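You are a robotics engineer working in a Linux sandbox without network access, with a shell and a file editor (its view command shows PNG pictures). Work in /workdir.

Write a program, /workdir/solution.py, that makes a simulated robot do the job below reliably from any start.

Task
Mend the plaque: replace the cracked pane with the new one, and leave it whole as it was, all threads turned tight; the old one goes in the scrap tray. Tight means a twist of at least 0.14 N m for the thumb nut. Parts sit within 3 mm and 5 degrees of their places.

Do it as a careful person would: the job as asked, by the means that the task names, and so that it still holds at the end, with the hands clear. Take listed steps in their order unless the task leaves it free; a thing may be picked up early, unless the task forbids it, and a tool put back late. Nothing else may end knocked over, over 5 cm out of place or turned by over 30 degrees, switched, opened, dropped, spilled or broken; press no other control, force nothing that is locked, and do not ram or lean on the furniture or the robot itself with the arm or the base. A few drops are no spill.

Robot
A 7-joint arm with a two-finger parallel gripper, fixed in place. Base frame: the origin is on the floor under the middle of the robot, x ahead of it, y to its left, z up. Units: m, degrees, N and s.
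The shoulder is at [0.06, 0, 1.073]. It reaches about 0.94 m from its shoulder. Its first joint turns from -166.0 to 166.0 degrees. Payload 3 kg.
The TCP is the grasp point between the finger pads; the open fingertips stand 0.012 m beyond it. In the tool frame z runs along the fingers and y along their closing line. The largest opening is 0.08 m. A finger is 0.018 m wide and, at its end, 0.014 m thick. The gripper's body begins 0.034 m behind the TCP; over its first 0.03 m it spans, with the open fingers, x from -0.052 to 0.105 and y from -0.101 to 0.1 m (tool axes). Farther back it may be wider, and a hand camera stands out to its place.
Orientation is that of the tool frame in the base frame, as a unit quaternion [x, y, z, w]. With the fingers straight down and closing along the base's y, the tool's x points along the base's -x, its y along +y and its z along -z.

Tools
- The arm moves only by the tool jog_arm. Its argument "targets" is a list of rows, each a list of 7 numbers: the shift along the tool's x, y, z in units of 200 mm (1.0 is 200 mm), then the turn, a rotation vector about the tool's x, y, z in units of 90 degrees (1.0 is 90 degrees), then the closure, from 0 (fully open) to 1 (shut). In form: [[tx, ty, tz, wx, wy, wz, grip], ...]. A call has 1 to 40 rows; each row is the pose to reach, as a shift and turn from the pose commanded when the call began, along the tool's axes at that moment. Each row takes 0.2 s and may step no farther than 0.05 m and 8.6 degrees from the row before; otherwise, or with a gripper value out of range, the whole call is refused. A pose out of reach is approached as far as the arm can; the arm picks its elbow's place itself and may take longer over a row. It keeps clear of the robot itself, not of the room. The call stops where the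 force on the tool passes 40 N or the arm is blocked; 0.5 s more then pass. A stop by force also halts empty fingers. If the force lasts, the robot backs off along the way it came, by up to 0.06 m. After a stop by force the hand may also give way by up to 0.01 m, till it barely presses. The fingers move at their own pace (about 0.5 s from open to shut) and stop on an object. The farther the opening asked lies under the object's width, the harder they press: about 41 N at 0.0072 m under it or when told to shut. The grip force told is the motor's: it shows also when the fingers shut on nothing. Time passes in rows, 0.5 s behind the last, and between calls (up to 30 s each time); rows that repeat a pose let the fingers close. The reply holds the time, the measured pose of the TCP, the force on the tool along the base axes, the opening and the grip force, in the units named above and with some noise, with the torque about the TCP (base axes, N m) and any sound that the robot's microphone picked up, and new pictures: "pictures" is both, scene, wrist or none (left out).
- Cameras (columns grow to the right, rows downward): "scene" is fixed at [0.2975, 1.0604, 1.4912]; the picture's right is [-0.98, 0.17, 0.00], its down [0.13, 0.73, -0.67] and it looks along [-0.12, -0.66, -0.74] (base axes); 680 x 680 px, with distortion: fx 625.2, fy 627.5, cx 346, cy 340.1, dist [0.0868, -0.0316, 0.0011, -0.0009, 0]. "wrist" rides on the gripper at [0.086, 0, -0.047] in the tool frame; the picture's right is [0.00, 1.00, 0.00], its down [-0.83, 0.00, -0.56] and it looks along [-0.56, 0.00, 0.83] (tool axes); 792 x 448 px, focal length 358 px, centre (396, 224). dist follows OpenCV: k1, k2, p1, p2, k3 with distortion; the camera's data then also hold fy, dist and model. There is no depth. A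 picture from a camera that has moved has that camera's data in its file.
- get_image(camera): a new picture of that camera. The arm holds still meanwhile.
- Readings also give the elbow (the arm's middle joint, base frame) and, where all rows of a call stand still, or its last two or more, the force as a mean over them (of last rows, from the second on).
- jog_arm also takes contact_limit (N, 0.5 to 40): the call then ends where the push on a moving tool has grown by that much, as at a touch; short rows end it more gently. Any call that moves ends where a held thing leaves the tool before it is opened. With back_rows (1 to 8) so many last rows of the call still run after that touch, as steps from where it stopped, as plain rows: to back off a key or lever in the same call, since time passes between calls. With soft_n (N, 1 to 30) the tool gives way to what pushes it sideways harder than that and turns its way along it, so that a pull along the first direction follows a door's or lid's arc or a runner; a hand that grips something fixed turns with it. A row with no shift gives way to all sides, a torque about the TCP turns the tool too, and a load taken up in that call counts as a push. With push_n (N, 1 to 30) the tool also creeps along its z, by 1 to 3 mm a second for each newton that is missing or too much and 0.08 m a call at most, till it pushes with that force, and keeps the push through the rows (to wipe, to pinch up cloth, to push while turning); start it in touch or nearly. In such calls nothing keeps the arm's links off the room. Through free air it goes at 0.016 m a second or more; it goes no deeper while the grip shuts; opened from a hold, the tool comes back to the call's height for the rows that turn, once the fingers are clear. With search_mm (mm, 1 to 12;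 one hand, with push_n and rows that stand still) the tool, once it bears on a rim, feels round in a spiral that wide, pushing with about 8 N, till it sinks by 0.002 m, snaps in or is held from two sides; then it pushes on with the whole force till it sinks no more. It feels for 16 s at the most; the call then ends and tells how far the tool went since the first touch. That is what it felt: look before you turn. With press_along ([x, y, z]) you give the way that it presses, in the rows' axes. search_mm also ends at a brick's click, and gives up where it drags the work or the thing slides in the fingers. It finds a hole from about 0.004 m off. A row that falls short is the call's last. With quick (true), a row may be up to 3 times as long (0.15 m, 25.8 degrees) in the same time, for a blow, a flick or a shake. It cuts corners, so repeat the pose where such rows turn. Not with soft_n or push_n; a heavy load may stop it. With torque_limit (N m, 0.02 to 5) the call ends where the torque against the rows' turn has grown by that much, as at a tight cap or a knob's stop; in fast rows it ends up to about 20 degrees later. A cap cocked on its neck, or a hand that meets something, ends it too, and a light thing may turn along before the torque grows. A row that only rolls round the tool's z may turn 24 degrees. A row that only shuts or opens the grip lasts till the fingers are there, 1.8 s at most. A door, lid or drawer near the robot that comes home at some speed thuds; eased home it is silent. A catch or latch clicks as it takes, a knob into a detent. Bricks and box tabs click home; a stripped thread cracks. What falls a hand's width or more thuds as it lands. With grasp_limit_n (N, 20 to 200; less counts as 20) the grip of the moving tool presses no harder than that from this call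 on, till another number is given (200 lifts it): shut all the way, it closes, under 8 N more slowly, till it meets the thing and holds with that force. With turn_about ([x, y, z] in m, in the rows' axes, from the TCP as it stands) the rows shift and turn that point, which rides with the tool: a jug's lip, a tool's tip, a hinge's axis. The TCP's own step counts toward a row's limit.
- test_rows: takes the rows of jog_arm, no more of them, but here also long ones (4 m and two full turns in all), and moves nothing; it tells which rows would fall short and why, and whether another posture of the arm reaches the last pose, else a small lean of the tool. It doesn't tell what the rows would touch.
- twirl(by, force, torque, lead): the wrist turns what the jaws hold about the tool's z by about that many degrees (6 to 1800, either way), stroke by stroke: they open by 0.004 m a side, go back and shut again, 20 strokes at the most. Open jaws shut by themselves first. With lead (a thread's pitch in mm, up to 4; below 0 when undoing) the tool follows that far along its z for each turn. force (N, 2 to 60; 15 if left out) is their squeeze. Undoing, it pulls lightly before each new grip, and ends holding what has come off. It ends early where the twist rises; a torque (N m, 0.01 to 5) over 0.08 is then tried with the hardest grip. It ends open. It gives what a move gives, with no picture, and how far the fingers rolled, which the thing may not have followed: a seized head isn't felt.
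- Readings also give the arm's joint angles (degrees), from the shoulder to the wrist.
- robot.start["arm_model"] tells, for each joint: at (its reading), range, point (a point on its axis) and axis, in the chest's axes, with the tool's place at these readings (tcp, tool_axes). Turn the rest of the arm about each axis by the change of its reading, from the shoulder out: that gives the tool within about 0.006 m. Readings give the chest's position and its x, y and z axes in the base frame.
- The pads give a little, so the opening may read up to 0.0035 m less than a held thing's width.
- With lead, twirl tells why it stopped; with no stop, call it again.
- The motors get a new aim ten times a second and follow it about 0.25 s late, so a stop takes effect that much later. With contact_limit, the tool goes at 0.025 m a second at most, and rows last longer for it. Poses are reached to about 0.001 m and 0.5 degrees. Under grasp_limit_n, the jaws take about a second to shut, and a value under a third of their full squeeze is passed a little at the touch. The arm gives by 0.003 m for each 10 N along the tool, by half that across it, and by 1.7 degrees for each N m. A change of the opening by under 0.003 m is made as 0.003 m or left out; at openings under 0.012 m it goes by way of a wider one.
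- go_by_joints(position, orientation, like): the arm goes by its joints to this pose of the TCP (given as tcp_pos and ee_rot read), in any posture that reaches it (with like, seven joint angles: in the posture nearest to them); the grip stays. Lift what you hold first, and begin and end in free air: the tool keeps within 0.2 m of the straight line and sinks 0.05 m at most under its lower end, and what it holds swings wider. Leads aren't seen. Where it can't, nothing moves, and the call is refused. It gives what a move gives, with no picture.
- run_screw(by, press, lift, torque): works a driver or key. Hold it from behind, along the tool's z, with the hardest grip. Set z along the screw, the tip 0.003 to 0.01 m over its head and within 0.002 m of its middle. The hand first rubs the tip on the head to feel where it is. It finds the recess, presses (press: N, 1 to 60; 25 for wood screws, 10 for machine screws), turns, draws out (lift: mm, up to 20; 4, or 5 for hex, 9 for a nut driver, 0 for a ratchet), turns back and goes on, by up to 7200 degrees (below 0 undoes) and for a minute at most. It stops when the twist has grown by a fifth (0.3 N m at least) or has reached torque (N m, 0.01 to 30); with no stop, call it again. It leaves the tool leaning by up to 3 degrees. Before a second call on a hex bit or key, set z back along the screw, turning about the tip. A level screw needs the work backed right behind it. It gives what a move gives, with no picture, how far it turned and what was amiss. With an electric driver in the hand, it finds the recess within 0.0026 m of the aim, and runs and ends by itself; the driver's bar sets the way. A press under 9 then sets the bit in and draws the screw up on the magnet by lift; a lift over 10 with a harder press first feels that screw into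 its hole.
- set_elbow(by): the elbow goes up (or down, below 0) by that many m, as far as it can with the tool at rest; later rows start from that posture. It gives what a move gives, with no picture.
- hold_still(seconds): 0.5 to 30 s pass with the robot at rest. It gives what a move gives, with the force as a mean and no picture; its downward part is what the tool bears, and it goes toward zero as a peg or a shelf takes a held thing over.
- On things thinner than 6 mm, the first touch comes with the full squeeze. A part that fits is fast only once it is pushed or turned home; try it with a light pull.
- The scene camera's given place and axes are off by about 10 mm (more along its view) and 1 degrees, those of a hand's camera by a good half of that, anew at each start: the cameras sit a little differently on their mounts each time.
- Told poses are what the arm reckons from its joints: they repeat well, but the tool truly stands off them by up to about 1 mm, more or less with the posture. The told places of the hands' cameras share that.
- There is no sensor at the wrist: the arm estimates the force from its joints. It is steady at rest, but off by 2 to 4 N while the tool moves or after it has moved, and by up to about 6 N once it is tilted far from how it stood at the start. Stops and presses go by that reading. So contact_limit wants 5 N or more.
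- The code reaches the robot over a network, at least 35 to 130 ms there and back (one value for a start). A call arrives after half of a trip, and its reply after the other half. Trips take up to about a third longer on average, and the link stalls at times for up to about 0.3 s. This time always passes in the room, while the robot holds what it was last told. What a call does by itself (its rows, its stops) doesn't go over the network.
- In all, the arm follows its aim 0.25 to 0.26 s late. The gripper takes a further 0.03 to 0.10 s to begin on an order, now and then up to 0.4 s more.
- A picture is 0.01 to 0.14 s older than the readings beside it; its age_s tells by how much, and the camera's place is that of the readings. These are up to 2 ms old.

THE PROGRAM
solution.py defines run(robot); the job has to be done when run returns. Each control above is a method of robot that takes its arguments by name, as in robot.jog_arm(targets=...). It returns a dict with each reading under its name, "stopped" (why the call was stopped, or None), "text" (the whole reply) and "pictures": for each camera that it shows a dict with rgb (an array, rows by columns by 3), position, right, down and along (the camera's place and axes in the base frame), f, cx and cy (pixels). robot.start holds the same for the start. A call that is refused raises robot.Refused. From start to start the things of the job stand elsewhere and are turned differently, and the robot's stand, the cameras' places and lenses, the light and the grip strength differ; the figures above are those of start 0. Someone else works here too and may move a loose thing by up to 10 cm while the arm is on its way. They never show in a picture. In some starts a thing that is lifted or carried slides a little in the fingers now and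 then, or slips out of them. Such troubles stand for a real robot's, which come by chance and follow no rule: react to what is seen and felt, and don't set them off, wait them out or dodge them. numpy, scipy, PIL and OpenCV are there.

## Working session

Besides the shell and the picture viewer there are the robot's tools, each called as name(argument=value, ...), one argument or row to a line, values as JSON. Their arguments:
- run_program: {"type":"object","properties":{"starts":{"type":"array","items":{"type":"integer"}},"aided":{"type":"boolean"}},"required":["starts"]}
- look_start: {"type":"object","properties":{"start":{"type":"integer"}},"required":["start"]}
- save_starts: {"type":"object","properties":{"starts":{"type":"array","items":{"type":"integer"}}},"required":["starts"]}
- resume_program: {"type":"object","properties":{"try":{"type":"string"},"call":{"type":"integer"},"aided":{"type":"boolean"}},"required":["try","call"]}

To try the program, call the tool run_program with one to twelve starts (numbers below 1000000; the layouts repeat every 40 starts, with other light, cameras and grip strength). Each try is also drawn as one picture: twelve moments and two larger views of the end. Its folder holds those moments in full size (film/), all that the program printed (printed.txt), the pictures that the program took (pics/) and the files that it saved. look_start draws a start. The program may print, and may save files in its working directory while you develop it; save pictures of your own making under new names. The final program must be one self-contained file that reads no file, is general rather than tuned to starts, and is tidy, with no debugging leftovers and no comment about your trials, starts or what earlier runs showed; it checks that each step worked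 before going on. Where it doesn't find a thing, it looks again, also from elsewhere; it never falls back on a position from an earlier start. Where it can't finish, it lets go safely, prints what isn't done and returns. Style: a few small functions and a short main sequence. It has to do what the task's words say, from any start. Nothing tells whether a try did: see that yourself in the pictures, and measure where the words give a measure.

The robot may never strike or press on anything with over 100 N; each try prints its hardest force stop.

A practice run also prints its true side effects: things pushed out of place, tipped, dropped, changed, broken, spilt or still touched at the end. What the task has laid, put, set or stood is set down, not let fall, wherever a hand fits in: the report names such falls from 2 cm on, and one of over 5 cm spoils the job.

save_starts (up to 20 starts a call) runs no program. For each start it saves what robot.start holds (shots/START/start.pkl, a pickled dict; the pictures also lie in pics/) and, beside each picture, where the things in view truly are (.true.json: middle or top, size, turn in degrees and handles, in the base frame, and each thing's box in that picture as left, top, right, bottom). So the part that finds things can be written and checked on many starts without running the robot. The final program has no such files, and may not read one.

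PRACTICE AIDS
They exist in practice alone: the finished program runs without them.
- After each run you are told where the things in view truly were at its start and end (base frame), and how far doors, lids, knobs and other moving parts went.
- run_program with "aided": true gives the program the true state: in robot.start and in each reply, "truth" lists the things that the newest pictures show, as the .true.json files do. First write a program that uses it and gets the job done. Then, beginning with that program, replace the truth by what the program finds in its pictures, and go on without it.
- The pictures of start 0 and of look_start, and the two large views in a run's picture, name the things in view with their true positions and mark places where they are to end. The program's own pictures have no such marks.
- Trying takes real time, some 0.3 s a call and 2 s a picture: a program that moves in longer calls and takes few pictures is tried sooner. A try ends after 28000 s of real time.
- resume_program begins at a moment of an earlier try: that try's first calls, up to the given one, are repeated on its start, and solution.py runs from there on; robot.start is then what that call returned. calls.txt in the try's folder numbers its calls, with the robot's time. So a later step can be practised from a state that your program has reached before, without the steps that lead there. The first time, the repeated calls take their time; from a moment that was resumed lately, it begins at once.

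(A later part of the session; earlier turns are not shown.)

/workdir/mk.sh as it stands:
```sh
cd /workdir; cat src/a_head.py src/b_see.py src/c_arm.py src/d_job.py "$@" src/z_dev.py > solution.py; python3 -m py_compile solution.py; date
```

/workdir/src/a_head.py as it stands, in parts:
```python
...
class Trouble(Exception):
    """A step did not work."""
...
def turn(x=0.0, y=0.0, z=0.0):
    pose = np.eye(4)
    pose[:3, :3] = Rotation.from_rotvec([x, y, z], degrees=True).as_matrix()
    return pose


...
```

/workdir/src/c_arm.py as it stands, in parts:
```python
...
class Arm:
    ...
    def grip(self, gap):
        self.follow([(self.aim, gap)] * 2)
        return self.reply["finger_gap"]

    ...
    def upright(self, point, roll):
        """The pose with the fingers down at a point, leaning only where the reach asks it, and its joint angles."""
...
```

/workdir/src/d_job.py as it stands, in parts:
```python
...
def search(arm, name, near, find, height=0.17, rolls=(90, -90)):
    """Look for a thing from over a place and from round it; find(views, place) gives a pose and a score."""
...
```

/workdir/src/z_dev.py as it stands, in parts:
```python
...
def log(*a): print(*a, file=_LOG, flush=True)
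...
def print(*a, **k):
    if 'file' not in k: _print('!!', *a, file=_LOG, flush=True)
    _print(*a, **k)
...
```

run_program(
  starts=[25,27,29,31,33,34,35,36,37,38,39,20],
  aided=true,
)

```text
start 25: the program ran to its end; ended at 901 s after 274 calls; force stops 0; side effects: none; picture: runs/030_start25/film.png
truly, at the start (base frame, m): new pane middle [0.226, 0.778, 0.752], turned -45.0 degrees; thumb nut middle [0.284, 0.621, 0.765], turned -45.0 degrees; thumb nut middle [0.352, 0.553, 0.765], turned -45.0 degrees; thumb nut middle [0.416, 0.685, 0.765], turned -45.0 degrees; cracked pane middle [0.367, 0.636, 0.756], turned -45.0 degrees; scrap top [0.537, 0.467, 0.724], turned -45.0 degrees; brass hanger middle [0.705, 0.232, 0.735], turned -45.0 degrees; scrap tray middle [0.537, 0.467, 0.733], turned -45.0 degrees; wall bumper middle [0.722, 0.282, 0.735], turned -45.0 degrees; wall bumper middle [0.756, 0.248, 0.735], turned -45.0 degrees; wall bumper middle [0.756, 0.316, 0.735], turned -45.0 degrees; wall bumper middle [0.79, 0.282, 0.735], turned -45.0 degrees; left steel tab middle [0.829, 0.168, 0.746], turned to 100.0 degrees (shut 0.0, open 100.0)
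truly, at the end (base frame, m): new pane middle [0.368, 0.637, 0.756], turned -45.0 degrees; thumb nut middle [0.284, 0.621, 0.765], turned -35.0 degrees; thumb nut middle [0.353, 0.554, 0.765], turned -8.0 degrees; thumb nut middle [0.416, 0.687, 0.765], turned -15.0 degrees; cracked pane middle [0.552, 0.483, 0.726], turned -45.0 degrees; scrap top [0.541, 0.471, 0.724], turned -45.0 degrees; arched plaque middle [0.368, 0.637, 0.742], turned -44.0 degrees; scrap tray middle [0.541, 0.471, 0.733], turned -45.0 degrees; large picture frame middle [0.675, 0.746, 0.727], turned 138.0 degrees; grey frame glass middle [0.675, 0.746, 0.727], turned 138.0 degrees; spotted backing board middle [0.675, 0.746, 0.724], turned 138.0 degrees; silver pickup picture middle [0.453, 0.982, 0.72], its own corners [[0.293, 0.975, 0.72], [0.418, 0.826, 0.72], [0.613, 0.99, 0.72], [0.488, 1.139, 0.72]], 100% lying open; purple brochure page middle [0.475, 0.988, 0.72], its own corners [[0.436, 0.816, 0.72], [0.65, 1.012, 0.72], [0.515, 1.16, 0.72], [0.301, 0.964, 0.721]], 100% lying open; black pickup picture middle [0.487, 0.992, 0.721], its own corners [[0.456, 0.813, 0.72], [0.666, 1.023, 0.72], [0.517, 1.172, 0.72], [0.308, 0.961, 0.721]], 100% lying open
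truly, parts that move: left steel tab turns from 0 (shut) to 100 (open) degrees: 100 at the start, 100 to 100 on the way, 100 at the end
The plaque is mended.

start 27: the program ran to its end; ended at 906 s after 274 calls; force stops 0; side effects: none; picture: runs/030_start27/film.png
truly, at the start (base frame, m): new pane middle [0.191, 0.742, 0.752], turned -45.0 degrees; thumb nut middle [0.249, 0.586, 0.765], turned -45.0 degrees; thumb nut middle [0.317, 0.518, 0.765], turned -45.0 degrees; thumb nut middle [0.381, 0.65, 0.765], turned -45.0 degrees; cracked pane middle [0.332, 0.601, 0.756], turned -45.0 degrees; scrap top [0.502, 0.432, 0.724], turned -45.0 degrees; scrap tray middle [0.502, 0.432, 0.733], turned -45.0 degrees; arched plaque middle [0.332, 0.601, 0.742], turned -45.0 degrees; wall bumper middle [0.687, 0.247, 0.735], turned -45.0 degrees; brass hanger middle [0.67, 0.196, 0.735], turned -45.0 degrees
truly, at the end (base frame, m): new pane middle [0.333, 0.602, 0.756], turned -45.0 degrees; thumb nut middle [0.249, 0.586, 0.765], turned -40.0 degrees; thumb nut middle [0.317, 0.518, 0.765], turned -10.0 degrees; thumb nut middle [0.381, 0.651, 0.765], turned -16.0 degrees; cracked pane middle [0.517, 0.447, 0.726], turned -45.0 degrees; scrap top [0.505, 0.435, 0.724], turned -45.0 degrees; arched plaque middle [0.332, 0.602, 0.742], turned -45.0 degrees; scrap tray middle [0.505, 0.435, 0.733], turned -45.0 degrees; large picture frame middle [0.64, 0.711, 0.727], turned 138.0 degrees; grey frame glass middle [0.64, 0.711, 0.727], turned 138.0 degrees; spotted backing board middle [0.64, 0.711, 0.724], turned 138.0 degrees; silver pickup picture middle [0.418, 0.947, 0.72], its own corners [[0.257, 0.94, 0.72], [0.383, 0.79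, 0.72], [0.578, 0.954, 0.72], [0.452, 1.104, 0.72]], 100% lying open; purple brochure page middle [0.44, 0.953, 0.72], its own corners [[0.401, 0.781, 0.72], [0.615, 0.977, 0.72], [0.479, 1.124, 0.72], [0.266, 0.928, 0.721]], 100% lying open; black pickup picture middle [0.451, 0.957, 0.721], its own corners [[0.421, 0.778, 0.72], [0.631, 0.988, 0.72], [0.482, 1.136, 0.72], [0.272, 0.926, 0.721]], 100% lying open
The plaque is mended.

start 29: the program ran to its end; ended at 909 s after 274 calls; force stops 0; side effects: none; picture: runs/030_start29/film.png
truly, at the start (base frame, m): new pane middle [0.191, 0.672, 0.752], turned -45.0 degrees; thumb nut middle [0.249, 0.515, 0.765], turned -45.0 degrees; thumb nut middle [0.317, 0.447, 0.765], turned -45.0 degrees; thumb nut middle [0.381, 0.579, 0.765], turned -45.0 degrees; cracked pane middle [0.332, 0.53, 0.756], turned -45.0 degrees; scrap top [0.502, 0.361, 0.724], turned -45.0 degrees; arched plaque middle [0.332, 0.53, 0.742], turned -45.0 degrees; scrap tray middle [0.502, 0.361, 0.733], turned -45.0 degrees
truly, at the end (base frame, m): new pane middle [0.332, 0.53, 0.756], turned -45.0 degrees; thumb nut middle [0.249, 0.515, 0.765], turned -35.0 degrees; thumb nut middle [0.317, 0.447, 0.765], turned -16.0 degrees; thumb nut middle [0.381, 0.579, 0.765], turned -15.0 degrees; cracked pane middle [0.52, 0.375, 0.726], turned -45.0 degrees; scrap top [0.506, 0.364, 0.724], turned -45.0 degrees; arched plaque middle [0.333, 0.531, 0.742], turned -45.0 degrees; scrap tray middle [0.506, 0.364, 0.733], turned -45.0 degrees; large picture frame middle [0.64, 0.64, 0.727], turned 138.0 degrees; grey frame glass middle [0.64, 0.64, 0.727], turned 138.0 degrees; spotted backing board middle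 [0.64, 0.64, 0.724], turned 138.0 degrees; silver pickup picture middle [0.418, 0.876, 0.72], its own corners [[0.257, 0.869, 0.72], [0.383, 0.72, 0.72], [0.578, 0.884, 0.72], [0.452, 1.033, 0.72]], 100% lying open; purple brochure page middle [0.44, 0.882, 0.72], its own corners [[0.401, 0.71, 0.72], [0.615, 0.906, 0.72], [0.479, 1.054, 0.72], [0.266, 0.858, 0.721]], 100% lying open; black pickup picture middle [0.451, 0.886, 0.721], its own corners [[0.421, 0.707, 0.72], [0.631, 0.917, 0.72], [0.482, 1.065, 0.72], [0.272, 0.855, 0.721]], 100% lying open
The plaque is mended.

start 31: the program ran to its end; ended at 957 s after 304 calls; force stops 0; side effects: none; picture: runs/030_start31/film.png
truly, at the start (base frame, m): new pane middle [0.332, 0.672, 0.752], turned -45.0 degrees; thumb nut middle [0.39, 0.515, 0.765], turned -45.0 degrees; thumb nut middle [0.458, 0.447, 0.765], turned -45.0 degrees; thumb nut middle [0.522, 0.579, 0.765], turned -45.0 degrees; cracked pane middle [0.473, 0.53, 0.756], turned -45.0 degrees; scrap top [0.643, 0.361, 0.724], turned -45.0 degrees; arched plaque middle [0.474, 0.531, 0.742], turned -45.0 degrees; scrap tray middle [0.643, 0.361, 0.733], turned -45.0 degrees
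truly, at the end (base frame, m): new pane middle [0.475, 0.531, 0.756], turned -45.0 degrees; thumb nut middle [0.391, 0.515, 0.765], turned 17.0 degrees; thumb nut middle [0.459, 0.447, 0.765], turned -10.0 degrees; thumb nut middle [0.523, 0.58, 0.765], turned -24.0 degrees; cracked pane middle [0.66, 0.376, 0.726], turned -45.0 degrees; scrap top [0.647, 0.365, 0.724], turned -45.0 degrees; arched plaque middle [0.474, 0.531, 0.742], turned -45.0 degrees; scrap tray middle [0.647, 0.365, 0.733], turned -45.0 degrees; large picture frame middle [0.781, 0.64, 0.727], turned 138.0 degrees; grey frame glass middle [0.781, 0.64, 0.727], turned 138.0 degrees; spotted backing board middle [0.781, 0.64, 0.724], turned 138.0 degrees; silver pickup picture middle [0.559, 0.876, 0.72], its own corners [[0.399, 0.869, 0.72], [0.524, 0.72, 0.72], [0.719, 0.884, 0.72], [0.594, 1.033, 0.72]], 100% lying open; purple brochure page middle [0.582, 0.882, 0.72], its own corners [[0.542, 0.71, 0.72], [0.756, 0.906, 0.72], [0.621, 1.054, 0.72], [0.407, 0.858, 0.721]], 100% lying open; black pickup picture middle [0.593, 0.886, 0.721], its own corners [[0.562, 0.707, 0.72], [0.772, 0.917, 0.72], [0.624, 1.065, 0.72], [0.414, 0.855, 0.721]], 100% lying open
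fit_nut: a nut met its stud at the wrong height
The plaque is mended.

start 33: the program ran to its end; ended at 909 s after 274 calls; force stops 0; side effects: none; picture: runs/030_start33/film.png
truly, at the start (base frame, m): new pane middle [0.297, 0.778, 0.752], turned -45.0 degrees; thumb nut middle [0.355, 0.621, 0.765], turned -45.0 degrees; thumb nut middle [0.423, 0.553, 0.765], turned -45.0 degrees; thumb nut middle [0.487, 0.685, 0.765], turned -45.0 degrees; cracked pane middle [0.438, 0.636, 0.756], turned -45.0 degrees; scrap top [0.608, 0.467, 0.724], turned -45.0 degrees
truly, at the end (base frame, m): new pane middle [0.438, 0.637, 0.756], turned -44.0 degrees; thumb nut middle [0.355, 0.62, 0.765], turned -38.0 degrees; thumb nut middle [0.424, 0.553, 0.765], turned -16.0 degrees; thumb nut middle [0.486, 0.686, 0.765], turned -6.0 degrees; cracked pane middle [0.625, 0.482, 0.726], turned -45.0 degrees; scrap top [0.613, 0.471, 0.724], turned -45.0 degrees; arched plaque middle [0.438, 0.637, 0.742], turned -44.0 degrees; scrap tray middle [0.613, 0.471, 0.733], turned -45.0 degrees; large picture frame middle [0.746, 0.746, 0.727], turned 138.0 degrees; grey frame glass middle [0.746, 0.746, 0.727], turned 138.0 degrees; spotted backing board middle [0.746, 0.746, 0.724], turned 138.0 degrees; silver pickup picture middle [0.524, 0.982, 0.72], its own corners [[0.364, 0.975, 0.72], [0.489, 0.826, 0.72], [0.684, 0.989, 0.72], [0.559, 1.139, 0.72]], 100% lying open; purple brochure page middle [0.547, 0.988, 0.72], its own corners [[0.507, 0.816, 0.72], [0.721, 1.012, 0.72], [0.586, 1.16, 0.72], [0.372, 0.964, 0.721]], 100% lying open; black pickup picture middle [0.558, 0.992, 0.721], its own corners [[0.527, 0.813, 0.72], [0.737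, 1.023, 0.72], [0.589, 1.171, 0.72], [0.379, 0.961, 0.721]], 100% lying open
The plaque is mended.

start 34: the program ran to its end; ended at 920 s after 286 calls; force stops 0; side effects: none; picture: runs/030_start34/film.png
truly, at the start (base frame, m): new pane middle [0.226, 0.778, 0.752], turned -45.0 degrees; thumb nut middle [0.284, 0.621, 0.765], turned -45.0 degrees; thumb nut middle [0.352, 0.553, 0.765], turned -45.0 degrees; thumb nut middle [0.416, 0.685, 0.765], turned -45.0 degrees; cracked pane middle [0.367, 0.636, 0.756], turned -45.0 degrees; scrap top [0.537, 0.467, 0.724], turned -45.0 degrees; brass hanger middle [0.705, 0.232, 0.735], turned -45.0 degrees; wall bumper middle [0.722, 0.282, 0.735], turned -45.0 degrees; wall bumper middle [0.756, 0.248, 0.735], turned -45.0 degrees; wall bumper middle [0.756, 0.316, 0.735], turned -45.0 degrees; scrap tray middle [0.537, 0.467, 0.733], turned -45.0 degrees
truly, at the end (base frame, m): new pane middle [0.368, 0.636, 0.756], turned -46.0 degrees; thumb nut middle [0.284, 0.621, 0.765], turned -34.0 degrees; thumb nut middle [0.352, 0.553, 0.765], turned -10.0 degrees; thumb nut middle [0.417, 0.685, 0.765], turned -18.0 degrees; cracked pane middle [0.556, 0.481, 0.726], turned -45.0 degrees; scrap top [0.542, 0.471, 0.724], turned -45.0 degrees; arched plaque middle [0.368, 0.636, 0.742], turned -45.0 degrees; scrap tray middle [0.542, 0.471, 0.733], turned -45.0 degrees; large picture frame middle [0.675, 0.746, 0.727], turned 138.0 degrees; grey frame glass middle [0.675, 0.746, 0.727], turned 138.0 degrees; spotted backing board middle [0.675, 0.746, 0.724], turned 138.0 degrees; silver pickup picture middle [0.453, 0.982, 0.72], its own corners [[0.293, 0.975, 0.72], [0.418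, 0.826, 0.72], [0.613, 0.99, 0.72], [0.488, 1.139, 0.72]], 100% lying open; purple brochure page middle [0.475, 0.988, 0.72], its own corners [[0.436, 0.816, 0.72], [0.65, 1.012, 0.72], [0.515, 1.16, 0.72], [0.301, 0.964, 0.721]], 100% lying open; black pickup picture middle [0.487, 0.992, 0.721], its own corners [[0.456, 0.813, 0.72], [0.666, 1.023, 0.72], [0.517, 1.172, 0.72], [0.308, 0.961, 0.721]], 100% lying open
The plaque is mended.

start 35: the program ran to its end; ended at 882 s after 274 calls; force stops 0; side effects: none; picture: runs/030_start35/film.png
truly, at the start (base frame, m): new pane middle [0.332, 0.742, 0.752], turned -45.0 degrees; thumb nut middle [0.39, 0.586, 0.765], turned -45.0 degrees; thumb nut middle [0.458, 0.518, 0.765], turned -45.0 degrees; thumb nut middle [0.522, 0.65, 0.765], turned -45.0 degrees; cracked pane middle [0.473, 0.601, 0.756], turned -45.0 degrees; scrap top [0.643, 0.432, 0.724], turned -45.0 degrees; arched plaque middle [0.474, 0.601, 0.742], turned -45.0 degrees
truly, at the end (base frame, m): new pane middle [0.474, 0.601, 0.756], turned -45.0 degrees; thumb nut middle [0.39, 0.585, 0.765], turned -40.0 degrees; thumb nut middle [0.458, 0.518, 0.765], turned -7.0 degrees; thumb nut middle [0.522, 0.65, 0.765], turned -22.0 degrees; cracked pane middle [0.659, 0.448, 0.726], turned -45.0 degrees; scrap top [0.647, 0.436, 0.724], turned -45.0 degrees; arched plaque middle [0.473, 0.601, 0.742], turned -45.0 degrees; scrap tray middle [0.647, 0.436, 0.733], turned -45.0 degrees; large picture frame middle [0.781, 0.711, 0.727], turned 138.0 degrees; grey frame glass middle [0.781, 0.711, 0.727], turned 138.0 degrees; spotted backing board middle [0.781, 0.711, 0.724], turned 138.0 degrees; silver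 pickup picture middle [0.559, 0.947, 0.72], its own corners [[0.399, 0.94, 0.72], [0.524, 0.79, 0.72], [0.719, 0.954, 0.72], [0.594, 1.104, 0.72]], 100% lying open; purple brochure page middle [0.582, 0.953, 0.72], its own corners [[0.542, 0.781, 0.72], [0.756, 0.977, 0.72], [0.621, 1.124, 0.72], [0.407, 0.928, 0.721]], 100% lying open; black pickup picture middle [0.593, 0.957, 0.721], its own corners [[0.562, 0.778, 0.72], [0.772, 0.988, 0.72], [0.624, 1.136, 0.72], [0.414, 0.926, 0.721]], 100% lying open
The plaque is mended.

start 36: the program ran to its end; ended at 989 s after 314 calls; force stops 0; side effects: none; picture: runs/030_start36/film.png
truly, at the start (base frame, m): new pane middle [0.297, 0.778, 0.752], turned -45.0 degrees; thumb nut middle [0.355, 0.621, 0.765], turned -45.0 degrees; thumb nut middle [0.423, 0.553, 0.765], turned -45.0 degrees; thumb nut middle [0.487, 0.685, 0.765], turned -45.0 degrees; cracked pane middle [0.438, 0.636, 0.756], turned -45.0 degrees; scrap top [0.608, 0.467, 0.724], turned -45.0 degrees; arched plaque middle [0.438, 0.636, 0.742], turned -45.0 degrees; scrap tray middle [0.608, 0.467, 0.733], turned -45.0 degrees
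truly, at the end (base frame, m): new pane middle [0.437, 0.636, 0.756], turned -45.0 degrees; thumb nut middle [0.355, 0.621, 0.765], turned -36.0 degrees; thumb nut middle [0.423, 0.553, 0.765], turned -13.0 degrees; thumb nut middle [0.487, 0.686, 0.765], turned -10.0 degrees; cracked pane middle [0.624, 0.484, 0.726], turned -45.0 degrees; scrap top [0.613, 0.471, 0.724], turned -45.0 degrees; arched plaque middle [0.438, 0.637, 0.742], turned -45.0 degrees; scrap tray middle [0.613, 0.471, 0.733], turned -45.0 degrees; large picture frame middle [0.746, 0.746, 0.727], turned 138.0 degrees; grey frame glass middle [0.746, 0.746, 0.727], turned 138.0 degrees; spotted backing board middle [0.746, 0.746, 0.724], turned 138.0 degrees; silver pickup picture middle [0.524, 0.982, 0.72], its own corners [[0.364, 0.975, 0.72], [0.489, 0.826, 0.72], [0.684, 0.989, 0.72], [0.559, 1.139, 0.72]], 100% lying open; purple brochure page middle [0.547, 0.988, 0.72], its own corners [[0.507, 0.816, 0.72], [0.721, 1.012, 0.72], [0.586, 1.16, 0.72], [0.372, 0.964, 0.721]], 100% lying open; black pickup picture middle [0.558, 0.992, 0.721], its own corners [[0.527, 0.813, 0.72], [0.737, 1.023, 0.72], [0.589, 1.171, 0.72], [0.379, 0.961, 0.721]], 100% lying open
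fit_nut: a nut is no longer where it was seen
The plaque is mended.

start 37: the program ran to its end; ended at 898 s after 274 calls; force stops 0; side effects: none; picture: runs/030_start37/film.png
truly, at the start (base frame, m): new pane middle [0.226, 0.778, 0.752], turned -45.0 degrees; thumb nut middle [0.284, 0.621, 0.765], turned -45.0 degrees; thumb nut middle [0.352, 0.553, 0.765], turned -45.0 degrees; thumb nut middle [0.416, 0.685, 0.765], turned -45.0 degrees; cracked pane middle [0.367, 0.636, 0.756], turned -45.0 degrees; scrap top [0.537, 0.467, 0.724], turned -45.0 degrees; arched plaque middle [0.367, 0.637, 0.742], turned -45.0 degrees; scrap tray middle [0.537, 0.467, 0.733], turned -45.0 degrees
truly, at the end (base frame, m): new pane middle [0.367, 0.638, 0.756], turned -45.0 degrees; thumb nut middle [0.283, 0.621, 0.765], turned -35.0 degrees; thumb nut middle [0.351, 0.553, 0.765], turned -15.0 degrees; thumb nut middle [0.415, 0.686, 0.765], turned -13.0 degrees; cracked pane middle [0.553, 0.483, 0.726], turned -45.0 degrees; scrap top [0.542, 0.471, 0.724], turned -45.0 degrees; arched plaque middle [0.367, 0.637, 0.742], turned -45.0 degrees; scrap tray middle [0.542, 0.471, 0.733], turned -45.0 degrees; large picture frame middle [0.675, 0.746, 0.727], turned 138.0 degrees; grey frame glass middle [0.675, 0.746, 0.727], turned 138.0 degrees; spotted backing board middle [0.675, 0.746, 0.724], turned 138.0 degrees; silver pickup picture middle [0.453, 0.982, 0.72], its own corners [[0.293, 0.975, 0.72], [0.418, 0.826, 0.72], [0.613, 0.99, 0.72], [0.488, 1.139, 0.72]], 100% lying open; purple brochure page middle [0.475, 0.988, 0.72], its own corners [[0.436, 0.816, 0.72], [0.65, 1.012, 0.72], [0.515, 1.16, 0.72], [0.301, 0.964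, 0.721]], 100% lying open; black pickup picture middle [0.487, 0.992, 0.721], its own corners [[0.456, 0.813, 0.72], [0.666, 1.023, 0.72], [0.517, 1.172, 0.72], [0.308, 0.961, 0.721]], 100% lying open
The plaque is mended.

start 38: the program ran to its end; ended at 892 s after 275 calls; force stops 0; side effects: none; picture: runs/030_start38/film.png
truly, at the start (base frame, m): new pane middle [0.332, 0.742, 0.752], turned -45.0 degrees; thumb nut middle [0.39, 0.586, 0.765], turned -45.0 degrees; thumb nut middle [0.458, 0.518, 0.765], turned -45.0 degrees; thumb nut middle [0.522, 0.65, 0.765], turned -45.0 degrees; cracked pane middle [0.473, 0.601, 0.756], turned -45.0 degrees; scrap top [0.643, 0.432, 0.724], turned -45.0 degrees
truly, at the end (base frame, m): new pane middle [0.473, 0.601, 0.756], turned -45.0 degrees; thumb nut middle [0.39, 0.585, 0.765], turned -44.0 degrees; thumb nut middle [0.458, 0.518, 0.765], turned -18.0 degrees; thumb nut middle [0.521, 0.651, 0.765], turned -21.0 degrees; cracked pane middle [0.658, 0.446, 0.726], turned -45.0 degrees; scrap top [0.646, 0.434, 0.724], turned -45.0 degrees; arched plaque middle [0.473, 0.601, 0.742], turned -45.0 degrees; scrap tray middle [0.646, 0.434, 0.733], turned -45.0 degrees; large picture frame middle [0.781, 0.711, 0.727], turned 138.0 degrees; grey frame glass middle [0.781, 0.711, 0.727], turned 138.0 degrees; spotted backing board middle [0.781, 0.711, 0.724], turned 138.0 degrees; silver pickup picture middle [0.559, 0.947, 0.72], its own corners [[0.399, 0.94, 0.72], [0.524, 0.79, 0.72], [0.719, 0.954, 0.72], [0.594, 1.104, 0.72]], 100% lying open; purple brochure page middle [0.582, 0.953, 0.72], its own corners [[0.542, 0.781, 0.72], [0.756, 0.977, 0.72], [0.621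, 1.124, 0.72], [0.407, 0.928, 0.721]], 100% lying open; black pickup picture middle [0.593, 0.957, 0.721], its own corners [[0.562, 0.778, 0.72], [0.772, 0.988, 0.72], [0.624, 1.136, 0.72], [0.414, 0.926, 0.721]], 100% lying open
The plaque is mended.

start 39: the program ran to its end; ended at 897 s after 274 calls; force stops 0; side effects: none; picture: runs/030_start39/film.png
truly, at the start (base frame, m): new pane middle [0.332, 0.742, 0.752], turned -45.0 degrees; thumb nut middle [0.39, 0.586, 0.765], turned -45.0 degrees; thumb nut middle [0.458, 0.518, 0.765], turned -45.0 degrees; thumb nut middle [0.522, 0.65, 0.765], turned -45.0 degrees; cracked pane middle [0.473, 0.601, 0.756], turned -45.0 degrees; scrap top [0.643, 0.432, 0.724], turned -45.0 degrees
truly, at the end (base frame, m): new pane middle [0.474, 0.601, 0.756], turned -45.0 degrees; thumb nut middle [0.389, 0.585, 0.765], turned 19.0 degrees; thumb nut middle [0.458, 0.518, 0.765], turned -18.0 degrees; thumb nut middle [0.521, 0.65, 0.765], turned -21.0 degrees; cracked pane middle [0.659, 0.446, 0.726], turned -45.0 degrees; scrap top [0.646, 0.435, 0.724], turned -45.0 degrees; arched plaque middle [0.473, 0.601, 0.742], turned -45.0 degrees; scrap tray middle [0.646, 0.435, 0.733], turned -45.0 degrees; large picture frame middle [0.781, 0.711, 0.727], turned 138.0 degrees; grey frame glass middle [0.781, 0.711, 0.727], turned 138.0 degrees; spotted backing board middle [0.781, 0.711, 0.724], turned 138.0 degrees; silver pickup picture middle [0.559, 0.947, 0.72], its own corners [[0.399, 0.94, 0.72], [0.524, 0.79, 0.72], [0.719, 0.954, 0.72], [0.594, 1.104, 0.72]], 100% lying open; purple brochure page middle [0.582, 0.953, 0.72], its own corners [[0.542, 0.781, 0.72], [0.756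, 0.977, 0.72], [0.621, 1.124, 0.72], [0.407, 0.928, 0.721]], 100% lying open; black pickup picture middle [0.593, 0.957, 0.721], its own corners [[0.562, 0.778, 0.72], [0.772, 0.988, 0.72], [0.624, 1.136, 0.72], [0.414, 0.926, 0.721]], 100% lying open
The plaque is mended.

start 20: the program ran to its end; ended at 917 s after 294 calls; force stops 0; side effects: none; picture: runs/030_start20/film.png
truly, at the start (base frame, m): new pane middle [0.191, 0.672, 0.752], turned -45.0 degrees; thumb nut middle [0.249, 0.515, 0.765], turned -45.0 degrees; thumb nut middle [0.317, 0.447, 0.765], turned -45.0 degrees; thumb nut middle [0.381, 0.579, 0.765], turned -45.0 degrees; cracked pane middle [0.332, 0.53, 0.756], turned -45.0 degrees; scrap top [0.502, 0.361, 0.724], turned -45.0 degrees; arched plaque middle [0.332, 0.53, 0.742], turned -45.0 degrees; scrap tray middle [0.502, 0.361, 0.733], turned -45.0 degrees
truly, at the end (base frame, m): new pane middle [0.334, 0.531, 0.756], turned -45.0 degrees; thumb nut middle [0.249, 0.516, 0.765], turned -2.0 degrees; thumb nut middle [0.317, 0.447, 0.765], turned -13.0 degrees; thumb nut middle [0.382, 0.579, 0.765], turned -14.0 degrees; cracked pane middle [0.518, 0.377, 0.726], turned -45.0 degrees; scrap top [0.506, 0.365, 0.724], turned -45.0 degrees; arched plaque middle [0.333, 0.531, 0.742], turned -45.0 degrees; scrap tray middle [0.506, 0.365, 0.733], turned -45.0 degrees; large picture frame middle [0.64, 0.64, 0.727], turned 138.0 degrees; grey frame glass middle [0.64, 0.64, 0.727], turned 138.0 degrees; spotted backing board middle [0.64, 0.64, 0.724], turned 138.0 degrees; silver pickup picture middle [0.418, 0.876, 0.72], its own corners [[0.257, 0.869, 0.72], [0.383, 0.72, 0.72], [0.578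, 0.884, 0.72], [0.452, 1.033, 0.72]], 100% lying open; purple brochure page middle [0.44, 0.882, 0.72], its own corners [[0.401, 0.71, 0.72], [0.615, 0.906, 0.72], [0.479, 1.054, 0.72], [0.266, 0.858, 0.721]], 100% lying open; black pickup picture middle [0.451, 0.886, 0.721], its own corners [[0.421, 0.707, 0.72], [0.631, 0.917, 0.72], [0.482, 1.065, 0.72], [0.272, 0.855, 0.721]], 100% lying open
remove_nut: a nut has left the fingers
The plaque is mended.
```

```bash
cd /workdir && cat > dev/tw.py <<'E'
import glob,re,sys
for R in sorted(glob.glob(f'/workdir/runs/{sys.argv[1]}_*')):
    out=[];y0=None;L=open(R+'/log.txt').read().split('\n')
    for i,l in enumerate(L):
        if 'tighten_nut<fit_nut twir' in l:
            m=re.search(r'rolled: ([-\d.]+)\|strokes: (\d+)(.*)',l)
            j=max(k for k in range(i) if 'carry_nut<fit_nut' in L[k])
            y=re.search(r'N\([^)]*,(?:6|7)\d y(-?\d+)',L[j+1]); tz=[re.search(r'([\d.]+) *\] F',x).group(1) for x in L[j:i] if 'touch<fit_nut' in x]
            out.append(f"y{y and y.group(1)} z{tz[-1]} {m.group(1)[:-2]}:{m.group(2)}{'T' if 'asked' in m.group(3) else '?'}")
    print(R[-8:],' | '.join(out))
E
python3 dev/tw.py 030; grep -B12 "wrong height" runs/030_start31/log.txt | cut -c1-150 | head -9;  grep -B5 -A22 "has left the fing" runs/030_start20/log.txt | grep -v "PIC\|travel" | cut -c1-170
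```

```text
_start20 y5 z58.4 325:4T | y1 z58.5 309:4T | y-3 z58.4 315:4T
_start25 y-24 z58.5 315:4T | y3 z58.5 324:4T | y-6 z58.5 331:4T
_start27 y-26 z58.2 331:4T | y3 z58.2 324:4T | y-5 z58.1 315:4T
_start29 y-25 z58.3 299:4T | y0 z58.2 309:4T | y-3 z58. 315:4T
_start31 y32 z58.2 299:4T | y-2 z58.2 299:4T | y-14 z58.6 330:4T
_start33 y-25 z58.4 315:4T | y-1 z58.1 315:4T | y4 z58.7 295:4T
_start34 y-21 z61. 314:4T | y3 z60.8 325:4T | y-5 z58.8 305:4T
_start35 y-27 z58.4 315:4T | y2 z58.2 325:4T | y-8 z58.6 321:4T
_start36 y-26 z58.1 315:4T | y1 z58.2 315:4T | y-6 z58.4 295:4T
_start37 y-24 z58.3 315:4T | y0 z58. 325:4T | y-4 z58.1 305:4T
_start38 y-33 z58. 314:4T | y0 z58.4 324:4T | y-8 z58.7 320:4T
_start39 y31 z58.7 315:4T | y-6 z58.6 325:4T | y-10 z58.6 321:4T
      >> N(0.4,69.2,70 y-11 t0 h15)
260 touch<fit_nut jog_ t814 [-0.4 69.4 61.9] F [ 1. -1. -1.] Tz 0.14 g 21.1 42 q 49 57 3 74 -4 49 -133 stopped in row 18: the force on the tool change
      >> N(48.5,-69.4,45 y35 t0 h15) N(-1.7,67.1,52 y-10 t5 h17) PL(-0.3,0.6,22 y0 t0 h44)
261 touch<fit_nut jog_ t815 [-0.4 69.6 61.9] F [ 1. -1. -0.] Tz 0.14 g 21.1 42 q 49 57 3 74 -4 49 -133 stopped in row 4: the force on the tool changed
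262 carry_nut<park_nut<fit_nut jog_ t818 [115.1 -20.1  27.4] F [-1. -1. -2.] Tz 0.21 g 21.1 42 q 48 46 -6 101 8 33 -98 
      >> N(112.8,-20.6,18 y-61 t5 h17)
263 touch<park_nut<fit_nut jog_ t821 [114.8 -20.1  18. ] F [1. 0. 0.] Tz 0.16 g 21.1 42 q 48 47 -6 101 8 32 -98 stopped in row 12: the force on the to
      >> N(112.8,-20.6,8 y-61 t4 h17)
264 touch<park_nut<fit_nut jog_ t822 [114.7 -20.2  18. ] F [1. 0. 1.] Tz 0.16 g 21.1 42 q 48 47 -6 101 7 32 -97 stopped in row 4: the force on the too
      >> N(-48.8,-70.5,51 y-176 t0 h15) OLD(-1.4,-0.5,36 y0 t0 h4) PL(-1.4,-0.5,22 y0 t0 h44)
84 unscrew_nut<remove_nut twir t325 [-48.1 -70.6  63.6] F [-1.  1. -4.] Tz 0.2 g 21.6 18 q 19 44 48 122 -56 39 -188 fingers rolled: -270.0|strokes: 2|stopped: it has come
      >> N(-48.8,-70.5,56 y94 t0 h15)
85 carry_nut<park_nut<remove_nut jog_ t330 [114.3 -67.9  27.4] F [0. 1. 2.] Tz 0.18 g 16.8 0 q 30 33 18 132 -32 19 -60 
      >> N(116.7,-67.6,7 y-60 t0 h15)
!! remove_nut: a nut has left the fingers
86 let_go hold t331 [114.5 -68.1  27.2] F [0. 1. 0.] Tz 0.2 g 15.4 0 q 30 33 18 132 -32 19 -60 
      >> N(116.7,-67.6,8 y-60 t0 h15)
87 grip<let_go jog_ t332 [114.5 -68.1  27.2] F [-0.  2. -1.] Tz 0.2 g 35.6 0 q 30 33 18 132 -32 19 -59 
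88 let_go jog_ t334 [114.5 -67.9  52.2] F [ 1.  2. -2.] Tz 0.16 g 35.6 0 q 28 29 21 133 -29 22 -61 
89 rise<let_go jog_ t336 [114.8 -67.6 159.5] F [ 1.  1. -3.] Tz 0.06 g 35.6 0 q 18 14 34 136 -14 33 -72 
## locate_nut [116.6 -67.6   7.5] axis [-0.  0.  1.] 0.84
## clearest_grasp (-115, np.float64(0.0145))
99 grip<pick_nut<remove_nut jog_ t356 [116.3 -67.4 104.5] F [0. 2. 0.] Tz 0.26 g 35.6 0 q 40 19 11 136 -9 25 -108 
100 pick_nut<remove_nut jog_ t357 [116.7 -66.9  39.8] F [ 1.  1. -0.] Tz 0.1 g 35.6 0 q 44 29 7 134 -12 18 -106 
## hover 0.9
102 close_on_nut<pick_nut<remove_nut jog_ t359 [116.7 -67.7  14.6] F [ 0. -0. -0.] Tz 0.17 g 35.6 0 q 45 33 6 132 -13 15 -105 
103 grip<close_on_nut<pick_nut<remove_nut jog_ t360 [116.7 -67.8  14.7] F [ 0. -0.  0.] Tz 0.17 g 21.3 38 q 45 33 6 132 -13 15 -105 
```

```bash
cd /workdir && cp -r src src_v3 && cat > dev/e8.py <<'E'
_carry=carry_nut; _done=set(); _rng=None
def carry_nut(arm,bench,number,*poses):
    global _rng
    if _rng is None: _rng=np.random.default_rng(int(abs(arm.robot.start['tcp_pos'][0])*1e4))
    f=sys._getframe(1); who=f.f_code.co_name if f.f_code.co_name=='fit_nut' else f.f_back.f_code.co_name
    if who in ('fit_nut','remove_nut') and (who,number) not in _done:
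        _done.add((who,number))
        if _rng.random()<.6:
            k=_rng.random(); p=arm.aim[:3,3]*k+poses[0][:3,3]*(1-k); p[2]=.72+.09
            pose,_=arm.upright(p,-90)
            _carry(arm,bench,number,pose,pose@turn(y=-_rng.uniform(5,25)))
            arm.grip(.04); raise Trouble('D')
    _carry(arm,bench,number,*poses)
E
./mk.sh dev/e8.py
```

```text
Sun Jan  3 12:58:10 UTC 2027
```

run_program(
  starts=[0,1,2,5,8,9,10,11],
  aided=true,
)

```text
start 0: the program ran to its end; ended at 1193 s after 536 calls; force stops 0; side effects: rg nut on the floor; picture: runs/031_start0/film.png
truly, at the start (base frame, m): new pane middle [0.155, 0.707, 0.752], turned -45.0 degrees; thumb nut middle [0.213, 0.55, 0.765], turned -45.0 degrees; thumb nut middle [0.281, 0.482, 0.765], turned -45.0 degrees; thumb nut middle [0.346, 0.615, 0.765], turned -45.0 degrees; cracked pane middle [0.297, 0.566, 0.756], turned -45.0 degrees; scrap top [0.467, 0.396, 0.724], turned -45.0 degrees
truly, at the end (base frame, m): new pane middle [0.296, 0.566, 0.756], turned -45.0 degrees; thumb nut middle [0.296, 0.402, 0.731], turned -129.0 degrees; thumb nut middle [0.364, 0.471, 0.727], turned -106.0 degrees; cracked pane middle [0.482, 0.412, 0.726], turned -45.0 degrees; scrap top [0.47, 0.4, 0.724], turned -45.0 degrees; arched plaque middle [0.297, 0.567, 0.742], turned -45.0 degrees; silver pickup picture middle [0.382, 0.912, 0.72], its own corners [[0.222, 0.904, 0.72], [0.347, 0.755, 0.72], [0.543, 0.919, 0.72], [0.417, 1.068, 0.72]], 100% lying open; purple brochure page middle [0.405, 0.917, 0.72], its own corners [[0.366, 0.746, 0.72], [0.579, 0.942, 0.72], [0.444, 1.089, 0.72], [0.23, 0.893, 0.721]], 100% lying open; black pickup picture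 middle [0.416, 0.922, 0.721], its own corners [[0.385, 0.742, 0.72], [0.595, 0.952, 0.72], [0.447, 1.101, 0.72], [0.237, 0.891, 0.721]], 100% lying open
remove_nut: D
remove_nut: D
fit_nut: D
fit_nut: the thumb nut was not found
fit_nut: the thumb nut was not found
fit_nut: the thumb nut was not found
fit_nut: the thumb nut was not found
Not done: do up nut 3, do up nut 2, do up nut 1

start 1: the program ran to its end; ended at 1468 s after 632 calls; force stops 0; side effects: rg nut on the floor; picture: runs/031_start1/film.png
truly, at the start (base frame, m): new pane middle [0.261, 0.742, 0.752], turned -45.0 degrees; thumb nut middle [0.319, 0.586, 0.765], turned -45.0 degrees; thumb nut middle [0.387, 0.518, 0.765], turned -45.0 degrees; thumb nut middle [0.452, 0.65, 0.765], turned -45.0 degrees; cracked pane middle [0.403, 0.601, 0.756], turned -45.0 degrees; scrap top [0.605, 0.442, 0.724], turned -38.0 degrees; arched plaque middle [0.403, 0.601, 0.742], turned -45.0 degrees
truly, at the end (base frame, m): new pane middle [0.403, 0.601, 0.756], turned -45.0 degrees; thumb nut middle [0.319, 0.585, 0.765], turned -40.0 degrees; thumb nut middle [0.387, 0.517, 0.765], turned -86.0 degrees; thumb nut middle [-0.332, 0.939, 0.007], turned 80.0 degrees; cracked pane middle [0.62, 0.46, 0.726], turned -38.0 degrees; scrap top [0.609, 0.447, 0.724], turned -38.0 degrees; arched plaque middle [0.402, 0.601, 0.742], turned -45.0 degrees
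remove_nut: D
remove_nut: D
remove_nut: D
fit_nut: D
fit_nut: the thumb nut was not found
fit_nut: the thumb nut was not found
fit_nut: the thumb nut was not found
fit_nut: the thumb nut was not found
Not done: do up nut 1

start 2: the program ran to its end; ended at 1133 s after 415 calls; force stops 1, the hardest at 40 N; side effects: none; picture: runs/031_start2/film.png
truly, at the start (base frame, m): new pane middle [0.297, 0.707, 0.752], turned -45.0 degrees; thumb nut middle [0.355, 0.55, 0.765], turned -45.0 degrees; thumb nut middle [0.423, 0.482, 0.765], turned -45.0 degrees; thumb nut middle [0.487, 0.614, 0.765], turned -45.0 degrees; cracked pane middle [0.438, 0.566, 0.756], turned -45.0 degrees; scrap top [0.608, 0.396, 0.724], turned -45.0 degrees; arched plaque middle [0.438, 0.566, 0.742], turned -45.0 degrees
truly, at the end (base frame, m): new pane middle [0.439, 0.566, 0.756], turned -45.0 degrees; thumb nut middle [0.355, 0.55, 0.765], turned -85.0 degrees; thumb nut middle [0.423, 0.482, 0.765], turned -20.0 degrees; thumb nut middle [0.487, 0.614, 0.765], turned -19.0 degrees; cracked pane middle [0.624, 0.412, 0.726], turned -45.0 degrees; scrap top [0.612, 0.4, 0.724], turned -45.0 degrees; arched plaque middle [0.439, 0.566, 0.742], turned -45.0 degrees; scrap tray middle [0.612, 0.4, 0.733], turned -45.0 degrees; large picture frame middle [0.746, 0.675, 0.727], turned 138.0 degrees; grey frame glass middle [0.746, 0.675, 0.727], turned 138.0 degrees; spotted backing board middle [0.746, 0.675, 0.724], turned 138.0 degrees; silver pickup picture middle [0.524, 0.911, 0.72], its own corners [[0.364, 0.904, 0.72], [0.489, 0.755, 0.72], [0.684, 0.919, 0.72], [0.559, 1.068, 0.72]], 100% lying open; purple brochure page middle [0.547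, 0.917, 0.72], its own corners [[0.507, 0.745, 0.72], [0.721, 0.941, 0.72], [0.586, 1.089, 0.72], [0.372, 0.893, 0.721]], 100% lying open; black pickup picture middle [0.558, 0.921, 0.721], its own corners [[0.527, 0.742, 0.72], [0.737, 0.952, 0.72], [0.589, 1.101, 0.72], [0.379, 0.891, 0.721]], 100% lying open
remove_nut: D
remove_nut: D
fit_nut: D
The plaque is mended.

start 5: the program ran to its end; ended at 1160 s after 498 calls; force stops 0; side effects: rg nut on the floor; picture: runs/031_start5/film.png
truly, at the start (base frame, m): new pane middle [0.66, 0.24, 0.752], turned -90.0 degrees; thumb nut middle [0.59, 0.088, 0.765], turned -90.0 degrees; thumb nut middle [0.59, -0.008, 0.765], turned -90.0 degrees; thumb nut middle [0.729, 0.04, 0.765], turned -90.0 degrees; cracked pane middle [0.66, 0.04, 0.756], turned -90.0 degrees; scrap top [0.669, -0.212, 0.724], turned -85.0 degrees; scrap tray middle [0.669, -0.212, 0.733], turned -85.0 degrees; arched plaque middle [0.66, 0.04, 0.742], turned -90.0 degrees
truly, at the end (base frame, m): new pane middle [0.661, 0.041, 0.756], turned -90.0 degrees; thumb nut middle [0.59, 0.088, 0.765], turned -32.0 degrees; thumb nut middle [0.64, -0.075, 0.727], turned -133.0 degrees; cracked pane middle [0.692, -0.209, 0.726], turned -85.0 degrees; scrap top [0.675, -0.211, 0.724], turned -85.0 degrees; arched plaque middle [0.661, 0.04, 0.742], turned -90.0 degrees; scrap tray middle [0.675, -0.211, 0.733], turned -85.0 degrees; silver pickup picture middle [0.965, 0.224, 0.72], its own corners [[0.846, 0.332, 0.72], [0.829, 0.138, 0.72], [1.084, 0.116, 0.72], [1.101, 0.31, 0.72]], 100% lying open; purple brochure page middle [0.985, 0.212, 0.72], its own corners [[0.836, 0.118, 0.72], [1.125, 0.106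, 0.72], [1.134, 0.306, 0.72], [0.845, 0.318, 0.721]], 100% lying open; black pickup picture middle [0.996, 0.207, 0.721], its own corners [[0.848, 0.102, 0.72], [1.144, 0.102, 0.72], [1.144, 0.312, 0.72], [0.847, 0.312, 0.721]], 100% lying open
truly, parts that move: left steel tab turns from 0 (shut) to 100 (open) degrees: 100 at the start, 100 to 100 on the way, 100 at the end
remove_nut: D
fit_nut: D
fit_nut: D
fit_nut: the thumb nut was not found
fit_nut: the thumb nut was not found
fit_nut: the thumb nut was not found
fit_nut: the thumb nut was not found
Not done: do up nut 2, do up nut 1

start 8: the program ran to its end; ended at 1077 s after 425 calls; force stops 0; side effects: rg nut on the floor; picture: runs/031_start8/film.png
truly, at the start (base frame, m): new pane middle [0.191, 0.742, 0.752], turned -45.0 degrees; thumb nut middle [0.249, 0.586, 0.765], turned -45.0 degrees; thumb nut middle [0.317, 0.518, 0.765], turned -45.0 degrees; thumb nut middle [0.381, 0.65, 0.765], turned -45.0 degrees; cracked pane middle [0.332, 0.601, 0.756], turned -45.0 degrees; scrap top [0.502, 0.432, 0.724], turned -45.0 degrees
truly, at the end (base frame, m): new pane middle [0.332, 0.601, 0.756], turned -45.0 degrees; thumb nut middle [0.25, 0.586, 0.765], turned -52.0 degrees; thumb nut middle [0.4, 0.506, 0.727], turned -102.0 degrees; cracked pane middle [0.518, 0.449, 0.726], turned -45.0 degrees; scrap top [0.506, 0.436, 0.724], turned -45.0 degrees; arched plaque middle [0.333, 0.601, 0.742], turned -45.0 degrees
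fit_nut: D
fit_nut: stopped in row 25: the held thing left the tool; the commanded pose is now the measured one
fit_nut: the thumb nut was not found
fit_nut: the thumb nut was not found
fit_nut: the thumb nut was not found
Not done: do up nut 2, do up nut 1

start 9: the program ran to its end; ended at 1231 s after 470 calls; force stops 0; side effects: none; picture: runs/031_start9/film.png
truly, at the start (base frame, m): new pane middle [0.261, 0.742, 0.752], turned -45.0 degrees; thumb nut middle [0.319, 0.586, 0.765], turned -45.0 degrees; thumb nut middle [0.387, 0.518, 0.765], turned -45.0 degrees; thumb nut middle [0.452, 0.65, 0.765], turned -45.0 degrees; cracked pane middle [0.403, 0.601, 0.756], turned -45.0 degrees; scrap top [0.573, 0.432, 0.724], turned -45.0 degrees; arched plaque middle [0.403, 0.601, 0.742], turned -45.0 degrees
truly, at the end (base frame, m): new pane middle [0.404, 0.601, 0.756], turned -46.0 degrees; thumb nut middle [0.32, 0.586, 0.765], turned -17.0 degrees; thumb nut middle [0.387, 0.518, 0.765], turned -153.0 degrees; thumb nut middle [0.452, 0.649, 0.765], turned 53.0 degrees; cracked pane middle [0.589, 0.447, 0.726], turned -45.0 degrees; scrap top [0.577, 0.435, 0.724], turned -45.0 degrees; arched plaque middle [0.403, 0.601, 0.742], turned -46.0 degrees; scrap tray middle [0.577, 0.435, 0.733], turned -45.0 degrees; large picture frame middle [0.71, 0.711, 0.727], turned 138.0 degrees; grey frame glass middle [0.71, 0.711, 0.727], turned 138.0 degrees; spotted backing board middle [0.71, 0.711, 0.724], turned 138.0 degrees; silver pickup picture middle [0.488, 0.947, 0.72], its own corners [[0.328, 0.94, 0.72], [0.453, 0.79, 0.72], [0.649, 0.954, 0.72], [0.523, 1.104, 0.72]], 100% lying open; purple brochure page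 middle [0.511, 0.953, 0.72], its own corners [[0.472, 0.781, 0.72], [0.685, 0.977, 0.72], [0.55, 1.124, 0.72], [0.336, 0.928, 0.721]], 100% lying open; black pickup picture middle [0.522, 0.957, 0.721], its own corners [[0.491, 0.778, 0.72], [0.701, 0.988, 0.72], [0.553, 1.136, 0.72], [0.343, 0.926, 0.721]], 100% lying open
remove_nut: D
remove_nut: D
remove_nut: D
fit_nut: D
The plaque is mended.

start 10: the program ran to its end; ended at 1120 s after 474 calls; force stops 0; side effects: none; picture: runs/031_start10/film.png
truly, at the start (base frame, m): new pane middle [0.191, 0.672, 0.752], turned -45.0 degrees; thumb nut middle [0.249, 0.515, 0.765], turned -45.0 degrees; thumb nut middle [0.317, 0.447, 0.765], turned -45.0 degrees; thumb nut middle [0.381, 0.579, 0.765], turned -45.0 degrees; cracked pane middle [0.332, 0.53, 0.756], turned -45.0 degrees; scrap top [0.502, 0.361, 0.724], turned -45.0 degrees; arched plaque middle [0.332, 0.53, 0.742], turned -45.0 degrees; scrap tray middle [0.502, 0.361, 0.733], turned -45.0 degrees
truly, at the end (base frame, m): new pane middle [0.333, 0.53, 0.756], turned -46.0 degrees; thumb nut middle [0.249, 0.515, 0.765], turned -37.0 degrees; thumb nut middle [0.529, 0.111, 0.731], turned -72.0 degrees; thumb nut middle [0.4, 0.435, 0.727], turned 165.0 degrees; cracked pane middle [0.518, 0.377, 0.726], turned -45.0 degrees; scrap top [0.506, 0.365, 0.724], turned -45.0 degrees; arched plaque middle [0.333, 0.531, 0.742], turned -45.0 degrees; silver pickup picture middle [0.418, 0.876, 0.72], its own corners [[0.257, 0.869, 0.72], [0.383, 0.72, 0.72], [0.578, 0.884, 0.72], [0.452, 1.033, 0.72]], 100% lying open; scrap tray middle [0.506, 0.365, 0.733], turned -45.0 degrees; purple brochure page middle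 [0.44, 0.882, 0.72], its own corners [[0.401, 0.71, 0.72], [0.615, 0.906, 0.72], [0.479, 1.054, 0.72], [0.266, 0.858, 0.721]], 100% lying open; black pickup picture middle [0.451, 0.886, 0.721], its own corners [[0.421, 0.707, 0.72], [0.631, 0.917, 0.72], [0.482, 1.065, 0.72], [0.272, 0.855, 0.721]], 100% lying open
remove_nut: D
fit_nut: D
fit_nut: the thumb nut was not found
fit_nut: the thumb nut was not found
fit_nut: the thumb nut was not found
fit_nut: the thumb nut was not found
Not done: do up nut 2, do up nut 1

start 11: the program ran to its end; ended at 268 s after 118 calls; force stops 0; side effects: none; picture: runs/031_start11/film.png
truly, at the start (base frame, m): new pane middle [0.155, 0.778, 0.752], turned -45.0 degrees; thumb nut middle [0.213, 0.621, 0.765], turned -45.0 degrees; thumb nut middle [0.281, 0.553, 0.765], turned -45.0 degrees; thumb nut middle [0.346, 0.685, 0.765], turned -45.0 degrees; cracked pane middle [0.297, 0.636, 0.756], turned -45.0 degrees; scrap top [0.467, 0.467, 0.724], turned -45.0 degrees; brass hanger middle [0.634, 0.231, 0.735], turned -45.0 degrees; wall bumper middle [0.651, 0.282, 0.735], turned -45.0 degrees; wall bumper middle [0.685, 0.248, 0.735], turned -45.0 degrees; wall bumper middle [0.685, 0.316, 0.735], turned -45.0 degrees; near left steel tab middle [0.74, 0.09, 0.746], turned to 100.0 degrees (shut 0.0, open 100.0); wall bumper middle [0.719, 0.282, 0.735], turned -45.0 degrees; left steel tab middle [0.758, 0.168, 0.746], turned to 100.0 degrees (shut 0.0, open 100.0); scrap tray middle [0.467, 0.467, 0.733], turned -45.0 degrees; far left steel tab middle [0.836, 0.186, 0.746], turned to 100.0 degrees (shut 0.0, open 100.0); blue frame middle [0.824, 0.103, 0.731], turned -45.0 degrees
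truly, at the end (base frame, m): new pane middle [0.155, 0.778, 0.752], turned -45.0 degrees; thumb nut middle [0.214, 0.621, 0.765], turned -45.0 degrees; thumb nut middle [0.282, 0.553, 0.765], turned -45.0 degrees; thumb nut middle [0.327, 0.581, 0.739], turned -163.0 degrees; cracked pane middle [0.297, 0.637, 0.756], turned -45.0 degrees; arched plaque middle [0.297, 0.637, 0.742], turned -45.0 degrees; scrap tray middle [0.467, 0.467, 0.733], turned -45.0 degrees; large picture frame middle [0.604, 0.746, 0.727], turned 138.0 degrees; grey frame glass middle [0.604, 0.746, 0.727], turned 138.0 degrees; spotted backing board middle [0.604, 0.746, 0.724], turned 138.0 degrees; silver pickup picture middle [0.382, 0.982, 0.72], its own corners [[0.222, 0.975, 0.72], [0.347, 0.826, 0.72], [0.542, 0.99, 0.72], [0.417, 1.139, 0.72]], 100% lying open; purple brochure page middle [0.405, 0.988, 0.72], its own corners [[0.366, 0.816, 0.72], [0.579, 1.012, 0.72], [0.444, 1.16, 0.72], [0.23, 0.964, 0.721]], 100% lying open
truly, parts that move: near left steel tab turns from 0 (shut) to 100 (open) degrees: 100 at the start, 100 to 100 on the way, 100 at the end; left steel tab turns from 0 (shut) to 100 (open) degrees: 100 at the start, 100 to 100 on the way, 100 at the end; far left steel tab turns from 0 (shut) to 100 (open) degrees: 100 at the start, 100 to 100 on the way, 100 at the end
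remove_nut: D
remove_nut: the fingers met something on the way to a nut
remove_nut: the fingers met something on the way to a nut
remove_nut: the fingers met something on the way to a nut
remove_nut: the fingers met something on the way to a nut
Not done: take off nut 1, take off nut 2, take off nut 3, scrap the cracked pane, fit the new pane, do up nut 3, do up nut 2, do up nut 1
```

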